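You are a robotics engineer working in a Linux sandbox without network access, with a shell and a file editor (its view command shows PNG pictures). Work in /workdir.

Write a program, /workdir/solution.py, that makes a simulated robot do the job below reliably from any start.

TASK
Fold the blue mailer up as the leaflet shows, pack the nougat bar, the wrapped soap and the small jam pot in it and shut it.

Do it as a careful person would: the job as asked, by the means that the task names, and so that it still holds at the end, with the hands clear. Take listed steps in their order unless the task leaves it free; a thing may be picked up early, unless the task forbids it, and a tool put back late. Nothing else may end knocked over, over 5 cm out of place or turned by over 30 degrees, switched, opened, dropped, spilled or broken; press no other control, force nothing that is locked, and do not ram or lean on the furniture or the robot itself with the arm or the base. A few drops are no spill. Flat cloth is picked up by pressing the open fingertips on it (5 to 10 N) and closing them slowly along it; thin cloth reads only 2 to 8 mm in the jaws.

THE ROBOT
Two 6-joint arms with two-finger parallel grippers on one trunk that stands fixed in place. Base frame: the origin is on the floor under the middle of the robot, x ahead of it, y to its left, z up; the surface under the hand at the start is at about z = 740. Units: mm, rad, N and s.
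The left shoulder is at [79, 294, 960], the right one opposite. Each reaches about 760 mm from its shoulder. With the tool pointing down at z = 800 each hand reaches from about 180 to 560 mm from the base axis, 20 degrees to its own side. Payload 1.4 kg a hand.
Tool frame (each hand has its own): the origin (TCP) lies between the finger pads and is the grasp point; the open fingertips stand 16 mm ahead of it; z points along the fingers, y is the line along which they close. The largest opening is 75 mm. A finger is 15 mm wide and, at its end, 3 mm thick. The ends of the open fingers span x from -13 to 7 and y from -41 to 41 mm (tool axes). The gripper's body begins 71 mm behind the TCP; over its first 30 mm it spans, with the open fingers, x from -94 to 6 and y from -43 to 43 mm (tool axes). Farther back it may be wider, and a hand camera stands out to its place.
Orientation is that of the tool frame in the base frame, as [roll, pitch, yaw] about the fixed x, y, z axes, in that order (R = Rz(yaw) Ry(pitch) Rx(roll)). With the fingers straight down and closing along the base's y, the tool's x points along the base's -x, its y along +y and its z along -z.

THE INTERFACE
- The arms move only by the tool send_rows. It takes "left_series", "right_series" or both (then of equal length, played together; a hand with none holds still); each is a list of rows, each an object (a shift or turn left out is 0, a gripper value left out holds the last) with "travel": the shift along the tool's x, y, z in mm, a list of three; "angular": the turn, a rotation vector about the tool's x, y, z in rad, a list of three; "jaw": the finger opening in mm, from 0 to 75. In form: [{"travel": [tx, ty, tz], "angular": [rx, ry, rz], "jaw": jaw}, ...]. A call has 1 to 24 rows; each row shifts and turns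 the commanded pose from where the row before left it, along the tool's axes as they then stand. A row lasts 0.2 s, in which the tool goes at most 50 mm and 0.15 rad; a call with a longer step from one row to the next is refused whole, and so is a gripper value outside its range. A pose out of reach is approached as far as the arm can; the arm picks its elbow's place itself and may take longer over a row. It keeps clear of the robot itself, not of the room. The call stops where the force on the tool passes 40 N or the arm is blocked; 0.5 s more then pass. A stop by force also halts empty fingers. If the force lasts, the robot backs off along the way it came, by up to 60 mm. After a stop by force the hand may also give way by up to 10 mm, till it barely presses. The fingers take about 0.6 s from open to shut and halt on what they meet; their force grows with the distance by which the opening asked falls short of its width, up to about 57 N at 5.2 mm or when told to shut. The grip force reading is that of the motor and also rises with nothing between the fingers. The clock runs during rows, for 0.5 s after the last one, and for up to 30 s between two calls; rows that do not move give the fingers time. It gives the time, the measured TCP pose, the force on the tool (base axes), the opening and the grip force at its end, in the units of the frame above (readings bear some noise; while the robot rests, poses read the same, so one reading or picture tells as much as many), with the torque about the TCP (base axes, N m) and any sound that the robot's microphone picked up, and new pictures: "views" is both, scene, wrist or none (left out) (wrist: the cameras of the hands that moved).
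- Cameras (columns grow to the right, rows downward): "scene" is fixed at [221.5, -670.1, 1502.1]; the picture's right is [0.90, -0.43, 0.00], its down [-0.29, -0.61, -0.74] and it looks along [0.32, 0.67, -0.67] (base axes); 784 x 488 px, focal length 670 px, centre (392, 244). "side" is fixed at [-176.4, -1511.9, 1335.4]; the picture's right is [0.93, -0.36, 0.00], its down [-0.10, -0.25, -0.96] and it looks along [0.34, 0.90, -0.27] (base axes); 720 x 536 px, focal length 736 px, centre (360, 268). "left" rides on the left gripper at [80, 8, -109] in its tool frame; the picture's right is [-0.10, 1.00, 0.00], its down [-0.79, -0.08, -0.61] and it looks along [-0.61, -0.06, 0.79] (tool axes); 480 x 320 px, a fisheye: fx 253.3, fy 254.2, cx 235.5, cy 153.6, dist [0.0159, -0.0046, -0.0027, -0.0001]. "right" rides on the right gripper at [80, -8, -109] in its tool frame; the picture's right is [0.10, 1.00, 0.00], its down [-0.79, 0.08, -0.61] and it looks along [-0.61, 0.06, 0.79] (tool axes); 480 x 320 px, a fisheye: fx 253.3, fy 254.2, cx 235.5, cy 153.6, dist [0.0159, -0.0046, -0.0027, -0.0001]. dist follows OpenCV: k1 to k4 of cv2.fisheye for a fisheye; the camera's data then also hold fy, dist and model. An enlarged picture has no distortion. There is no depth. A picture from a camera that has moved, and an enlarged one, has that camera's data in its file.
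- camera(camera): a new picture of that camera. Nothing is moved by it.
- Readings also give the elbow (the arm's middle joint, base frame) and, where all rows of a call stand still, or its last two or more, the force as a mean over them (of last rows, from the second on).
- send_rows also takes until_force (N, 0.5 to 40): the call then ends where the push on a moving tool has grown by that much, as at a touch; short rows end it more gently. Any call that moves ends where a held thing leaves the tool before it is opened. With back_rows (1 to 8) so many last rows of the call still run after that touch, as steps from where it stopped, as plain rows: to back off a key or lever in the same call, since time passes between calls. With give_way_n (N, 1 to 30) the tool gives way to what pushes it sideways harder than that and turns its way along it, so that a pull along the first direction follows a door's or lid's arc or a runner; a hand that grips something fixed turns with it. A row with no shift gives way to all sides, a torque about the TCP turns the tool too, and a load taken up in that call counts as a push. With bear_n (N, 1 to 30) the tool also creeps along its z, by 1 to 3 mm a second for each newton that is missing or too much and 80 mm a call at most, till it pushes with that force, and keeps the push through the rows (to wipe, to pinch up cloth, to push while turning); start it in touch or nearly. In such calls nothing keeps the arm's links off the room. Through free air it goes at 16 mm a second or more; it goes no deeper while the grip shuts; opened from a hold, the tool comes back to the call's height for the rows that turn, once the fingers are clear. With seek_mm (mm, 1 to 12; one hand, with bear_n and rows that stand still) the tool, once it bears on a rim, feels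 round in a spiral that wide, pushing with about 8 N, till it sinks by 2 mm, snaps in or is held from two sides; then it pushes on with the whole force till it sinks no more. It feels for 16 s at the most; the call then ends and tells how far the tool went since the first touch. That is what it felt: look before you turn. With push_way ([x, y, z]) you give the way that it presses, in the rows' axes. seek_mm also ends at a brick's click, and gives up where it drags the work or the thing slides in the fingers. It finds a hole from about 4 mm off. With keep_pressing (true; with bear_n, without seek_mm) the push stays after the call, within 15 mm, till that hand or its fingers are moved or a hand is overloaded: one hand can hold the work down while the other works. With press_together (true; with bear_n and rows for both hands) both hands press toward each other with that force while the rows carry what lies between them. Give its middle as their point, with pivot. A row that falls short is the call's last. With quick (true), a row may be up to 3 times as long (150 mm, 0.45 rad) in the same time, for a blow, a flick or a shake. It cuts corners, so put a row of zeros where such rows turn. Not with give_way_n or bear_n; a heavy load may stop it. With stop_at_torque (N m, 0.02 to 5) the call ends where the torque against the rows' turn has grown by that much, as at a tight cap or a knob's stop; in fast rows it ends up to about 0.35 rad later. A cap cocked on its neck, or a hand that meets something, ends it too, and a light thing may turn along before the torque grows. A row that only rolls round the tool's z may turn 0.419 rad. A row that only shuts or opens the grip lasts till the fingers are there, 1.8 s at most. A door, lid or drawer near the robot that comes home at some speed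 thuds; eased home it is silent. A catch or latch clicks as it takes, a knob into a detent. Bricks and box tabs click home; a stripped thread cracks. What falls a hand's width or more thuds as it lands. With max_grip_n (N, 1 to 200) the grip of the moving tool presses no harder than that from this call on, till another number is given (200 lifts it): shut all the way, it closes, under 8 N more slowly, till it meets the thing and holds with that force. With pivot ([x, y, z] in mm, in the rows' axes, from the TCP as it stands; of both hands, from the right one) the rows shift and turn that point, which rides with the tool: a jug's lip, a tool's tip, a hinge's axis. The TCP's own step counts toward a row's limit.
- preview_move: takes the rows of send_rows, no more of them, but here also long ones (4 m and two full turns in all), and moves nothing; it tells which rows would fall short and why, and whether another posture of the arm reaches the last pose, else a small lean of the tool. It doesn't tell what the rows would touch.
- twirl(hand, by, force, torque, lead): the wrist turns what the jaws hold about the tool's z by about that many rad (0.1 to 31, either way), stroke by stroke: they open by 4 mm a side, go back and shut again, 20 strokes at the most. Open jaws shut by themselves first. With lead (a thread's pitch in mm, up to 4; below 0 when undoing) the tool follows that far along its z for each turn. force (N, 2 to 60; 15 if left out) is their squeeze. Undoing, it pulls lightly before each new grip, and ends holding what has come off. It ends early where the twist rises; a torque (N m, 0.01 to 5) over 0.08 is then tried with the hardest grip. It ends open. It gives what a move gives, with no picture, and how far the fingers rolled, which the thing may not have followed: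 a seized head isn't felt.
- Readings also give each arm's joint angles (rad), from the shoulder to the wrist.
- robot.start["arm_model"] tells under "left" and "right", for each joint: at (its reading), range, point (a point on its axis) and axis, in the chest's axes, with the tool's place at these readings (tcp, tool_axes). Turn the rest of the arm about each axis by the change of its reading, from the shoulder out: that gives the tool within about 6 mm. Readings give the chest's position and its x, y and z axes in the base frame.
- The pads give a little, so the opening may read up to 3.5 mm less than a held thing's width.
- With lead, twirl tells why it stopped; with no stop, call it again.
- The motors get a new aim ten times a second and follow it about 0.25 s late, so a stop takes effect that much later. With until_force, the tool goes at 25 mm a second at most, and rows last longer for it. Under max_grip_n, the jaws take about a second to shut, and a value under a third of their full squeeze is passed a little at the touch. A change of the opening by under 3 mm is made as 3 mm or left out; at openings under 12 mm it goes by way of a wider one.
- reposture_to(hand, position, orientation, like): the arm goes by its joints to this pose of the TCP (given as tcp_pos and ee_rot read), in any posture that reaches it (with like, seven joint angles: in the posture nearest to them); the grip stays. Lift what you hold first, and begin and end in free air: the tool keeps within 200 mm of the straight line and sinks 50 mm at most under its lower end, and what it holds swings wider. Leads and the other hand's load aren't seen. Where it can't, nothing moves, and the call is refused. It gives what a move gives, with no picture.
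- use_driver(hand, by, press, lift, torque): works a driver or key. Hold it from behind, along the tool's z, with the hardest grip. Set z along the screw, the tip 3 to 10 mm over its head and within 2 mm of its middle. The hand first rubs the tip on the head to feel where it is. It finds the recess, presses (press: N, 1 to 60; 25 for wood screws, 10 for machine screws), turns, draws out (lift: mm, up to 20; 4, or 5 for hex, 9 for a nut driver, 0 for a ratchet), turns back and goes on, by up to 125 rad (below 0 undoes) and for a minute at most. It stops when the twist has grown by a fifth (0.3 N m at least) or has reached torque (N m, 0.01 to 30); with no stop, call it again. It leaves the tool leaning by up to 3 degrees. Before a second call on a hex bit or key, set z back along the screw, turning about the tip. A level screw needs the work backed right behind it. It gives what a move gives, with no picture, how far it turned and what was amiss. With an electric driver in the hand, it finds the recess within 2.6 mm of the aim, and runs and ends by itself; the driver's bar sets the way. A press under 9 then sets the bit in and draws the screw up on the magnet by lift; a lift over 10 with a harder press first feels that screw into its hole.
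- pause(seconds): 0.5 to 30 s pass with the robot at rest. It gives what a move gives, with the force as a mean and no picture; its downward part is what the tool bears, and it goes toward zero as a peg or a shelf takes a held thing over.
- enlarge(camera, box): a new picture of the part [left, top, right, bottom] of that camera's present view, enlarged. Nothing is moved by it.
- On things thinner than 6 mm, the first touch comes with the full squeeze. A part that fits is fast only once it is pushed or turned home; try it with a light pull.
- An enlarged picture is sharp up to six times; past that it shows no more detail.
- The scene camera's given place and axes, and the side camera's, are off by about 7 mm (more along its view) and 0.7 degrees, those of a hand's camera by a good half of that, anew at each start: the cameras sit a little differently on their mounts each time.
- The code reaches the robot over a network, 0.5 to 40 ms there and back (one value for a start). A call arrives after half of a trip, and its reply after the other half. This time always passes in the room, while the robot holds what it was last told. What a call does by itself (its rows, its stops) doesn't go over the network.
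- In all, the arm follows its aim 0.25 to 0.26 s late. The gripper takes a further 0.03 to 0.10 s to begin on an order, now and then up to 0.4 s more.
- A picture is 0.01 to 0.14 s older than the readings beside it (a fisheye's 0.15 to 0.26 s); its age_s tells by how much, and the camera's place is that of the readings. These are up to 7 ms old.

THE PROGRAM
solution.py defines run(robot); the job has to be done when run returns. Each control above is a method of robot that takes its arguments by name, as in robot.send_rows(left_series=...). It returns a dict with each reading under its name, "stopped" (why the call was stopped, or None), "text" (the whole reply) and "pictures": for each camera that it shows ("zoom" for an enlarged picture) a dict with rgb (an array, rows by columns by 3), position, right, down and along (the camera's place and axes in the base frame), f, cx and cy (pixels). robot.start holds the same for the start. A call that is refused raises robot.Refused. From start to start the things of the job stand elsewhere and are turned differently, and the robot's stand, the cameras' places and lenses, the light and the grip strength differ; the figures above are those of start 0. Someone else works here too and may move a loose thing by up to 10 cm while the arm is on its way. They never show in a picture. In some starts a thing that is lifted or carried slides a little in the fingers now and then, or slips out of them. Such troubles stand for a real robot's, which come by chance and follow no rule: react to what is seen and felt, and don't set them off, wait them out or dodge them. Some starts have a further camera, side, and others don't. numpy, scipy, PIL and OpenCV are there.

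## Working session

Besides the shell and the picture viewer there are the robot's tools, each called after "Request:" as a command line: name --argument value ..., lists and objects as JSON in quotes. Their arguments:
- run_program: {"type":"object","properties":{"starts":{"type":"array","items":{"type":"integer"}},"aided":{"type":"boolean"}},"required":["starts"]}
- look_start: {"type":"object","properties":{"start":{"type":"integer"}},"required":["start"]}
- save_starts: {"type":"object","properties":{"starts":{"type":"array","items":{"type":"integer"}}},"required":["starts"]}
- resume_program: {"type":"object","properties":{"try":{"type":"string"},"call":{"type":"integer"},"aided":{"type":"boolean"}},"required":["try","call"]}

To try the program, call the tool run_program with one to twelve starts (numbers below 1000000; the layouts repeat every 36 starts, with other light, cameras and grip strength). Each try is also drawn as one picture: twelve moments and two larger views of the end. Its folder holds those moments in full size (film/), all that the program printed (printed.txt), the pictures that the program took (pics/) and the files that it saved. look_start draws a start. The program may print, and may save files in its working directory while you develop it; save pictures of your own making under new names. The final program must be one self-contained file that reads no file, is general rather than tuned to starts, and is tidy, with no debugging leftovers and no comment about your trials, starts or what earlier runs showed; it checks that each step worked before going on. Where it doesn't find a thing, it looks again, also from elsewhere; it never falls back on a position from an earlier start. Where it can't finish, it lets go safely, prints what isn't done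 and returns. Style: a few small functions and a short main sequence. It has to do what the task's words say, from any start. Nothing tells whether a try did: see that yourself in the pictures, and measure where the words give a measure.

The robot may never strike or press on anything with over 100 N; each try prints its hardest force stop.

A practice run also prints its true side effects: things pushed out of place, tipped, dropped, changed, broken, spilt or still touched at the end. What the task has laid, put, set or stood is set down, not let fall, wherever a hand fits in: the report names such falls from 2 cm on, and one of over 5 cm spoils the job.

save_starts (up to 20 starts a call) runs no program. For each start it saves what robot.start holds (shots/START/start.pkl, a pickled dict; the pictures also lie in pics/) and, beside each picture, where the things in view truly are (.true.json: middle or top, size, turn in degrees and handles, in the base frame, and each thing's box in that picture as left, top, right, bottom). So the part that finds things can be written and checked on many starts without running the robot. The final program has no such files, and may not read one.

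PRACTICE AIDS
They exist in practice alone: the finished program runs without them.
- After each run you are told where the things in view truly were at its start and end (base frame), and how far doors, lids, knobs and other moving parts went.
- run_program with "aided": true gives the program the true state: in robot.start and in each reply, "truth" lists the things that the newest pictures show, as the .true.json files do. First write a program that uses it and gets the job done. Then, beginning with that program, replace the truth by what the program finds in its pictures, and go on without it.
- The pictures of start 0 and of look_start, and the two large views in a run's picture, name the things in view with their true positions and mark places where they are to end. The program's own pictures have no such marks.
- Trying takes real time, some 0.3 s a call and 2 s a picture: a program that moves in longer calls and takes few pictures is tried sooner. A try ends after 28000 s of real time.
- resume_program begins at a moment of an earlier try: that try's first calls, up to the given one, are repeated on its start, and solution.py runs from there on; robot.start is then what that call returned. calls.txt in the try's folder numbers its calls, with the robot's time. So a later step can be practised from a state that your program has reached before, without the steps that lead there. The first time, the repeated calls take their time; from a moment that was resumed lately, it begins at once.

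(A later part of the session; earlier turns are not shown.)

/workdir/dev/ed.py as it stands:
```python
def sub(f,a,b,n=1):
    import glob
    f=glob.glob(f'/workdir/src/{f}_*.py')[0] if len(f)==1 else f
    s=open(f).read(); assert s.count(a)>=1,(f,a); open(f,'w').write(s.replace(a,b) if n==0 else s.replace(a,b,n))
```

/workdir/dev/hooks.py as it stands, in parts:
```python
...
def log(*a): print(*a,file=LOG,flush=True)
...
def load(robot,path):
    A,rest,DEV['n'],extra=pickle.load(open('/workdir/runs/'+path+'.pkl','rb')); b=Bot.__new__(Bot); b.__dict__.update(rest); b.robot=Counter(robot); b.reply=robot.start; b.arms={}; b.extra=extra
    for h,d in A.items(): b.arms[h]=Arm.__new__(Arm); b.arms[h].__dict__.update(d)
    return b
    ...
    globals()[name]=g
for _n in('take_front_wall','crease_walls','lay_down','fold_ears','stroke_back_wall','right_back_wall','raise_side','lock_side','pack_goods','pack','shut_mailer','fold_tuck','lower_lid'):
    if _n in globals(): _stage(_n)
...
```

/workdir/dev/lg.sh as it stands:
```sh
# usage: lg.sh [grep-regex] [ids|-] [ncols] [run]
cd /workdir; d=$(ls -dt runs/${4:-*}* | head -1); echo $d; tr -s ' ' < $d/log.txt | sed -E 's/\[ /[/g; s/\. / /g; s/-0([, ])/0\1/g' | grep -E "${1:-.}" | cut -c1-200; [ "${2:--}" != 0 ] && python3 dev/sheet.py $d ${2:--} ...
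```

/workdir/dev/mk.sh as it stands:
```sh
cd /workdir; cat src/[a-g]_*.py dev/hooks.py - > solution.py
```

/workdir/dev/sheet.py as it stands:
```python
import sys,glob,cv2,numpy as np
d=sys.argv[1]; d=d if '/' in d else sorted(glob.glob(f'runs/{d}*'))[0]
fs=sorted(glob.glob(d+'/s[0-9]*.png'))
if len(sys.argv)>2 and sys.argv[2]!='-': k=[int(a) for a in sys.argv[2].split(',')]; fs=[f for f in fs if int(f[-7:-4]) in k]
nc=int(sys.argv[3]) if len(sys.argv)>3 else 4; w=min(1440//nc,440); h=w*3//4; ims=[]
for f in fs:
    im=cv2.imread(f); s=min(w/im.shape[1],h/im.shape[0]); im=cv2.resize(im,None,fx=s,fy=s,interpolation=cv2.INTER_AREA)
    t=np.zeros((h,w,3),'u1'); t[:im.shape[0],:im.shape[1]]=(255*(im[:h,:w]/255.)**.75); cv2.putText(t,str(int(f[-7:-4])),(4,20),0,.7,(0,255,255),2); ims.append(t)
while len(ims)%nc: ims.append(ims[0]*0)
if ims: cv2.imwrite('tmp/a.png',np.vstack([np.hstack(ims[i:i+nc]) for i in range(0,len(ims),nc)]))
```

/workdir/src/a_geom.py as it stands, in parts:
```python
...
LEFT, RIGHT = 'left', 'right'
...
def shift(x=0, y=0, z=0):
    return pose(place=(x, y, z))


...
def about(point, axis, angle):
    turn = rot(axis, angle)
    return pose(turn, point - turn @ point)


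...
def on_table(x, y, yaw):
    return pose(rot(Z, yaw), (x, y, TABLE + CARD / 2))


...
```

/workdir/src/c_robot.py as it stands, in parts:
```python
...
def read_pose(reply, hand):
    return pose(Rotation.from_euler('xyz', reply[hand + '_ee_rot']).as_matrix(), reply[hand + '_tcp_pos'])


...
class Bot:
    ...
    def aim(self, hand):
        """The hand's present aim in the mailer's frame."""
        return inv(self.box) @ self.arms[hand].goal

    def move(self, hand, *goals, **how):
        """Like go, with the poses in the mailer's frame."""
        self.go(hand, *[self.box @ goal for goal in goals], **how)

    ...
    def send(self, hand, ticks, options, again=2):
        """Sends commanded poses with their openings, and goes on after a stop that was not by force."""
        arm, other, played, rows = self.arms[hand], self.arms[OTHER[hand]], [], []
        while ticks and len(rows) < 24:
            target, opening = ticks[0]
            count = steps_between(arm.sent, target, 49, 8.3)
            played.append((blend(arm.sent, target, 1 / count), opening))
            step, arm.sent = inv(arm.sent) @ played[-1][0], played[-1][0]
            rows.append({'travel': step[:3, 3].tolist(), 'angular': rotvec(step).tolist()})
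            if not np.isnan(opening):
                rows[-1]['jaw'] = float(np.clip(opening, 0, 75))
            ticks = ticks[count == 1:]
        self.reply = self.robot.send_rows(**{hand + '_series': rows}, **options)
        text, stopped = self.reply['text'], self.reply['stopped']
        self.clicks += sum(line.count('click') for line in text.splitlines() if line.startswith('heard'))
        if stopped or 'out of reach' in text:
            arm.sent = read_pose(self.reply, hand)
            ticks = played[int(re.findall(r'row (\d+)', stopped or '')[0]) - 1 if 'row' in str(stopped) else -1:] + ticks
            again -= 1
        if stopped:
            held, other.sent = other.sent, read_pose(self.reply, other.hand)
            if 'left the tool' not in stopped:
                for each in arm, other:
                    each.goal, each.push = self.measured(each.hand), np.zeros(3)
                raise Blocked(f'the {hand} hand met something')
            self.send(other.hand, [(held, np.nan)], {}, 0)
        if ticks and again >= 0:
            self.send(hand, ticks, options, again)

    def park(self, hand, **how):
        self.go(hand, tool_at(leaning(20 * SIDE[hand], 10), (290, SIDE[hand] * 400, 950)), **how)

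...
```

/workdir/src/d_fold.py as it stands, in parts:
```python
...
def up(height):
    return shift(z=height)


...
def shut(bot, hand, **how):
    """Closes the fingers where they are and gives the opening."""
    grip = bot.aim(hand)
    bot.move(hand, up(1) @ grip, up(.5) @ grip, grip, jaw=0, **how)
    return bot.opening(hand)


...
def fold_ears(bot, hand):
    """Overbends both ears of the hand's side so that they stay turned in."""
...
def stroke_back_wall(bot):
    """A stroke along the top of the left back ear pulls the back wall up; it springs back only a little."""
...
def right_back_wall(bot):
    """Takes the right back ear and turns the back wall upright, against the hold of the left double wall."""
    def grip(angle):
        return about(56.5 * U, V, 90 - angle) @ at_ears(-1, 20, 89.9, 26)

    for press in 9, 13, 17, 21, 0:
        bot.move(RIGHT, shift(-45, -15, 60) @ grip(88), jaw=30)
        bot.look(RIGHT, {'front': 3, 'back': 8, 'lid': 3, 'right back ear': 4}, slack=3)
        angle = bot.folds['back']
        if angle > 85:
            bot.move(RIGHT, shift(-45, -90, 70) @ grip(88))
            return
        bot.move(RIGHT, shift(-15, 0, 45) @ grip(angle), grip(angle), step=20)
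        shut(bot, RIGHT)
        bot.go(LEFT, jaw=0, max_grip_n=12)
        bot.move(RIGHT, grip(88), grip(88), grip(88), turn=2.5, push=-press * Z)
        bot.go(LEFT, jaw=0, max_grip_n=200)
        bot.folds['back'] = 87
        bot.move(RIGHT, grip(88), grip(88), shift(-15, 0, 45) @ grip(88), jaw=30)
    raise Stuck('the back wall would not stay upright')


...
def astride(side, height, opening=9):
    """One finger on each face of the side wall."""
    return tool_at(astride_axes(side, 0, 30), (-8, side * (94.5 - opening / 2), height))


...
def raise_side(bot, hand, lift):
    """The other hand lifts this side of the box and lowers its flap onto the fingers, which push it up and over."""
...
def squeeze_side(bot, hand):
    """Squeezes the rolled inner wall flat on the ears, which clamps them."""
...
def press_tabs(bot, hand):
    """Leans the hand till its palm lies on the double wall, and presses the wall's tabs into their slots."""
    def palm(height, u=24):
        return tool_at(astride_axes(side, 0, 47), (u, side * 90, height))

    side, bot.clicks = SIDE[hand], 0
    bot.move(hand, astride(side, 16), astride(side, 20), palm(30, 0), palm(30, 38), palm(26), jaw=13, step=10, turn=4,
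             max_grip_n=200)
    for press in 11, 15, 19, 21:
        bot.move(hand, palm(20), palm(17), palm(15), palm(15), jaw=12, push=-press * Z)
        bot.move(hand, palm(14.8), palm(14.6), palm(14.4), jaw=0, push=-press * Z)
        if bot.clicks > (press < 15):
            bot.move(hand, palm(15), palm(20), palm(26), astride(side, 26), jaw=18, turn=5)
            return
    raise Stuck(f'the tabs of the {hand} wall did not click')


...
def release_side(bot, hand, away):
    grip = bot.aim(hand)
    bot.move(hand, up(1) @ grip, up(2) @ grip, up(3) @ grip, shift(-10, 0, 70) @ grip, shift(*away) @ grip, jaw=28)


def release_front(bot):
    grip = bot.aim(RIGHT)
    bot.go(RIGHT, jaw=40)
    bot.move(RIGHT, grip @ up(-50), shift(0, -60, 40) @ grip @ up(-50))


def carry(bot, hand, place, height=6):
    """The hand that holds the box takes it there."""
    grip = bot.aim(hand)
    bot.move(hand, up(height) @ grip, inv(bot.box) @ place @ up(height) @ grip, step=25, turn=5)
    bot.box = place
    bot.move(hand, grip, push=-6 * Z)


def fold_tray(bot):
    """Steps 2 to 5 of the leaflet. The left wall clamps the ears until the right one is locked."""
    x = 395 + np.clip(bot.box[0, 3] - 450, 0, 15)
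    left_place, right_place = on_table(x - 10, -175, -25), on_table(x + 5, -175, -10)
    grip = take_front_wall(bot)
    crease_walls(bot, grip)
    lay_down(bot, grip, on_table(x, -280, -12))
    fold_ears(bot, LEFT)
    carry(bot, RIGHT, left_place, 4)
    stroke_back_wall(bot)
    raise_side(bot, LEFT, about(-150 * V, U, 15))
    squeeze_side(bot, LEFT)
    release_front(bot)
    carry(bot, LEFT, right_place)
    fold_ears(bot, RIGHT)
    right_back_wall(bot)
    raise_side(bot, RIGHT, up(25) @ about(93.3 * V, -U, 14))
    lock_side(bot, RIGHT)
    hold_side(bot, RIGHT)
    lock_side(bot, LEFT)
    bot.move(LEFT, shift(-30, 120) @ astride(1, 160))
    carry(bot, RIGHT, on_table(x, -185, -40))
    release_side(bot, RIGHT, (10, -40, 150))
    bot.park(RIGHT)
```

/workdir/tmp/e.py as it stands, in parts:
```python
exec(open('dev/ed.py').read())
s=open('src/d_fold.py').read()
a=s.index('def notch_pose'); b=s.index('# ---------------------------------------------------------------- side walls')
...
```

```bash
cd /workdir; python3 - <<'E'
exec(open('dev/ed.py').read())
sub('c',"""        self.reply = self.robot.send_rows(**{hand + '_series': rows}, **options)
""","""        resting = read_pose(self.reply, other.hand)
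        self.reply = self.robot.send_rows(**{hand + '_series': rows}, **options)
""")
sub('c',"held, other.sent = other.sent, read_pose(self.reply, other.hand)","held, other.sent = other.sent, resting")
sub('d',"""    for press in 11, 15, 19, 21:
        bot.move(hand, palm(20), palm(17), palm(15), palm(15), jaw=12, push=-press * Z)
        bot.move(hand, palm(14.8), palm(14.6), palm(14.4), jaw=0, push=-press * Z)
        if bot.clicks > (press < 15):
            bot.move(hand, palm(15), palm(20), palm(26), astride(side, 26), jaw=18, turn=5)
            return
""","""    for height in 11, 6, 2, -1, -4:
        bot.move(hand, palm(height), palm(height - .3), palm(height - .6), jaw=12, step=4)
        if bot.clicks > (height > 0):
            bot.move(hand, palm(14), palm(26), astride(side, 26), jaw=18, turn=5)
            return
        bot.move(hand, *[palm(height - k) for k in (.8, 1, 1.2)], jaw=0)
""")
sub('d',"jaw=13, step=10, turn=4,\n             max_grip_n=200)","jaw=13, step=10, turn=4)")
E
cat > tmp/exp1.txt <<'E'
def run(robot):
    bot=load(robot,'067_start14/lock_side_right')
    try:
        squeeze_side(bot,RIGHT)
        press_tabs(bot,RIGHT)
        shut(bot,RIGHT,push=-8*Z)
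        press_tabs(bot,LEFT)
        bot.move(LEFT,astride(1,90),jaw=26)
    except Exception as e: log(repr(e))
E
sh dev/mk.sh < tmp/exp1.txt
```

```text
(no output)
```

Request:
resume_program --try "067_start14" --call 199 --aided true

```text
start 14: the program ran to its end; ended at 313 s after 16 calls; force stops 0; side effects: gift mailer right side is still touched; gift mailer right inner is still touched; picture: runs/071_start14/film.png
truly, at the start (base frame, mm): blue mailer middle [340.0, -13.0, 741.0], turned -85.0 degrees; nougat bar middle [656.0, 179.0, 748.0], turned 156.0 degrees; blue mailer inside top [344.0, -12.0, 743.0], turned -85.0 degrees; wrapped soap middle [426.0, 208.0, 750.0], turned -96.0 degrees; small jam pot middle [552.0, 200.0, 755.0], turned -74.0 degrees; blue mailer front wall middle [253.0, -20.0, 741.0], turned to 0.0 degrees (shut 90.0, open 0.0); blue mailer right front ear middle [264.0, -134.0, 741.0], turned to -0.0 degrees (shut 90.0, open 0.0); blue mailer left inner wall middle [324.0, 178.0, 741.0], turned to 0.0 degrees (shut 90.0, open 0.0); blue mailer left wall top middle [327.0, 145.0, 741.0], turned to 0.0 degrees (shut 90.0, open 0.0); blue mailer left outer wall middle [330.0, 111.0, 741.0], turned to -0.0 degrees (shut 90.0, open 0.0); blue mailer right outer wall middle [350.0, -136.0, 741.0], turned to -0.0 degrees (shut 90.0, open 0.0); blue mailer left front ear middle [245.0, 95.0, 741.0], turned to -0.0 degrees (shut 90.0, open 0.0); blue mailer right wall top middle [352.0, -170.0, 741.0], turned to 0.0 degrees (shut 90.0, open 0.0); blue mailer left back ear middle [416.0, 109.0, 741.0], turned to 0.0 degrees (shut 90.0, open 0.0); blue mailer back wall middle [427.0, -6.0, 741.0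], turned to -0.0 degrees (shut 90.0, open 0.0); blue mailer right inner wall middle [355.0, -203.0, 741.0], turned to 0.0 degrees (shut 90.0, open 0.0)
truly, at the end (base frame, mm): blue mailer middle [404.0, -187.0, 741.0], turned -103.0 degrees; nougat bar middle [656.0, 179.0, 748.0], turned 156.0 degrees; wrapped soap middle [426.0, 208.0, 750.0], turned -96.0 degrees; small jam pot middle [552.0, 200.0, 755.0], turned -74.0 degrees; blue mailer right front ear middle [352.0, -267.0, 771.0], turned to 89.6 degrees (shut 90.0, open 0.0); blue mailer right inner wall middle [384.0, -271.0, 773.0], turned to 99.2 degrees (shut 90.0, open 0.0); blue mailer right outer wall middle [382.0, -278.0, 772.0], turned to 90.1 degrees (shut 90.0, open 0.0); blue mailer right wall top middle [383.0, -274.0, 803.0], turned to 81.2 degrees (shut 90.0, open 0.0); blue mailer left wall top middle [424.0, -99.0, 803.0], turned to 81.3 degrees (shut 90.0, open 0.0); blue mailer right back ear middle [414.0, -282.0, 771.0], turned to 89.6 degrees (shut 90.0, open 0.0); blue mailer left front ear middle [393.0, -92.0, 771.0], turned to 89.5 degrees (shut 90.0, open 0.0); blue mailer left inner wall middle [424.0, -103.0, 774.0], turned to 97.9 degrees (shut 90.0, open 0.0); blue mailer left outer wall middle [425.0, -96.0, 772.0], turned to 89.6 degrees (shut 90.0, open 0.0); blue mailer left lid wing middle [485.0, -99.0, 858.0], turned to 0.0 degrees (shut 90.0, open 0.0); blue mailer front wall middle [348.0, -174.0, 772.0], turned to 88.7 degrees (shut 90.0, open 0.0); blue mailer right lid wing middle [437.0, -302.0, 858.0], turned to 0.3 degrees (shut 90.0, open 0.0)
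truly, parts that move: blue mailer front wall turns from 90 (shut) to 0 (open) degrees: 0 at the start, 0 to 88.7 on the way, 88.7 at the end; blue mailer right front ear turns from 90 (shut) to 0 (open) degrees: -0 at the start, -0 to 90.1 on the way, 89.6 at the end; blue mailer left inner wall turns from 90 (shut) to 0 (open) degrees: 0 at the start, 0 to 121.9 on the way, 97.9 at the end; blue mailer left wall top turns from 90 (shut) to 0 (open) degrees: 0 at the start, 0 to 82.2 on the way, 81.3 at the end; blue mailer left outer wall turns from 90 (shut) to 0 (open) degrees: -0 at the start, -0 to 90.4 on the way, 89.6 at the end; blue mailer right outer wall turns from 90 (shut) to 0 (open) degrees: -0 at the start, -0 to 90.4 on the way, 90.1 at the end; blue mailer left front ear turns from 90 (shut) to 0 (open) degrees: -0 at the start, -0 to 90 on the way, 89.5 at the end; blue mailer right wall top turns from 90 (shut) to 0 (open) degrees: 0 at the start, 0 to 99.2 on the way, 81.2 at the end
```

```bash
cd /workdir; sh dev/lg.sh . 0
```

```text
runs/071_start14
200 r 289 squeeze_side to -8,-90,13 e 6,2,2 F 1,2,-1 w 10.8 | liw=119 riw=108 lwt=60 rwt=70 fw=88 [399,-180,1] y-10 t0
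201 r 290 squeeze_side to -8,-90,15 e 4,1,1 F 3,1,0 w 8.4 | liw=119 riw=106 lwt=60 rwt=75 fw=88 [398,-180,1] y-10 t0
202 r 293 press_tabs to 24,-90,26 e 1,1,1 F 2,2,-2 w 12.7 | liw=119 riw=100 rwt=79 lwt=60 fw=88 [398,-180,1] y-10 t0
 TEXT 203 heard: click, click
203 r 295 press_tabs to 24,-90,10 e 1,1,2 F -2,0,4 w 12.7 | liw=119 riw=99 lwt=60 rwt=80 fw=88 bw=87 [398,-180,1] y-10 t0
204 r 297 press_tabs to -8,-90,26 e -1,-1,1 F -1,-1,-3 w 17.7 | liw=119 riw=99 rwt=80 lwt=60 fw=88 [398,-180,1] y-10 t0
205 r 298 run to -8,-90,26 e -3,0,-1 F -1,1,10 w 8.7 | liw=119 riw=100 rwt=81 lwt=60 fw=88 [397,-181,0] y-10 t0
206 l 301 press_tabs to 24,90,26 e 0,-3,1 F 0,0,0 w 12.7 | liw=122 riw=99 rwt=81 lwt=53 fw=88 [403,-185,0] y-13 t0
207 l 303 press_tabs to 24,90,10 e 2,-2,7 F -5,5,8 w 11.8 | liw=119 riw=99 rwt=81 lwt=58 fw=88 bw=87 [403,-185,0] y-13 t0
208 l 304 press_tabs to 24,90,10 e 3,0,7 F 2,-3,7 w 8.7 | liw=119 riw=99 rwt=81 lwt=60 fw=88 bw=87 [403,-185,1] y-13 t0
209 l 306 press_tabs to 24,90,5 e 4,0,11 F -6,4,12 w 12.1 | liw=114 riw=99 rwt=81 lwt=63 fw=88 bw=87 [403,-185,0] y-13 t0
210 l 307 press_tabs to 24,90,5 e 4,0,11 F -3,3,13 w 8.7 | liw=112 riw=99 rwt=81 lwt=68 fw=88 bw=86 [403,-185,0] y-13 t0
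211 l 308 press_tabs to 24,90,1 e 5,-2,14 F -9,6,18 w 13.3 | liw=106 riw=99 rwt=81 lwt=69 fw=88 bw=87 [403,-186,0] y-13 t0
212 l 309 press_tabs to 24,90,1 e 5,-1,15 F -5,1,16 w 8.7 | liw=107 riw=99 rwt=81 lwt=73 fw=88 bw=87 [403,-186,0] y-13 t0
 TEXT 213 heard: click, click
213 l 310 press_tabs to 24,90,-2 e 7,-2,16 F -7,2,18 w 12.1 | liw=98 riw=99 rwt=81 lwt=82 fw=88 bw=88 [404,-187,0] y-13 t0
214 l 312 press_tabs to -8,90,26 e -1,-1,2 F -5,5,1 w 18.0 | riw=99 rwt=81 liw=98 lwt=81 fw=89 [404,-187,0] y-13 t0
215 l 313 run to -8,90,90 e -2,0,0 F -1,-1,-4 w 26.0 | riw=99 rwt=81 lwt=81 liw=98 fw=89 [404,-187,0] y-13 t0
```

```bash
cd /workdir; python3 - <<'E'
exec(open('dev/ed.py').read())
sub('d',"for height in 11, 6, 2, -1, -4:","for height in 10, 4, 0, -3, -6, -9:")
sub('d',"        if bot.clicks > (height > 0):","        if bot.clicks > (height > -5):")
sub('d',"for press in 9, 13, 17, 21, 0:","for press in 12, 15, 19, 23, 23:")
s=open('src/d_fold.py').read()
a=s.index("    fold_ears(bot, LEFT)\n    carry")
s=s[:a]+'''    fold_ears(bot, LEFT)
    bot.move(LEFT, shift(0, 130, 30) @ bot.aim(LEFT))
    carry(bot, RIGHT, on_table(x - 10, -175, -25), 4)
    stroke_back_wall(bot)
    raise_side(bot, LEFT, about(-150 * V, U, 15))
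    squeeze_side(bot, LEFT)
    release_front(bot)
    carry(bot, LEFT, on_table(x + 5, -175, -10))
    fold_ears(bot, RIGHT)
    right_back_wall(bot)
    raise_side(bot, RIGHT, up(25) @ about(93.3 * V, -U, 14))
    squeeze_side(bot, RIGHT)
    press_tabs(bot, RIGHT)
    shut(bot, RIGHT, push=-8 * Z)
    press_tabs(bot, LEFT)
    release_side(bot, LEFT, (-20, 120, 130))
    carry(bot, RIGHT, on_table(x, -185, -40))
    release_side(bot, RIGHT, (10, -40, 150))
    bot.park(RIGHT)
'''
s=s.replace("    left_place, right_place = on_table(x - 10, -175, -25), on_table(x + 5, -175, -10)\n","")
open('src/d_fold.py','w').write(s+'\n\n')
s=open('dev/hooks.py').read()
s=s.replace("'raise_side','lock_side',","'raise_side','press_tabs',")
open('dev/hooks.py','w').write(s)
E
tail -c 300 src/d_fold.py | cat -A | tail -5; tail -c 100 src/c_robot.py | cat -A | tail -3; python3 tmp/d7.py 1; sh dev/mk.sh <<'E'
run=whole
E
```

```text
    carry(bot, RIGHT, on_table(x, -185, -40))$
    release_side(bot, RIGHT, (10, -40, 150))$
    bot.park(RIGHT)$
$
$
    raise Stuck('the flat mailer was not found')$
$
$
park:187l=0.09q4 lay_down:187r=0.06q3 lay_down:188r=0.11q3 squeeze_wing:24r=0.09q4
HH fold_ears:232l=25 fold_ears:233l=20 fold_ears:234l=25 fold_ears:240l=29 squeeze_side:328l=26 fold_tuck:54r=23 fold_tuck:57r=16 leave_wing:15l=20
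```

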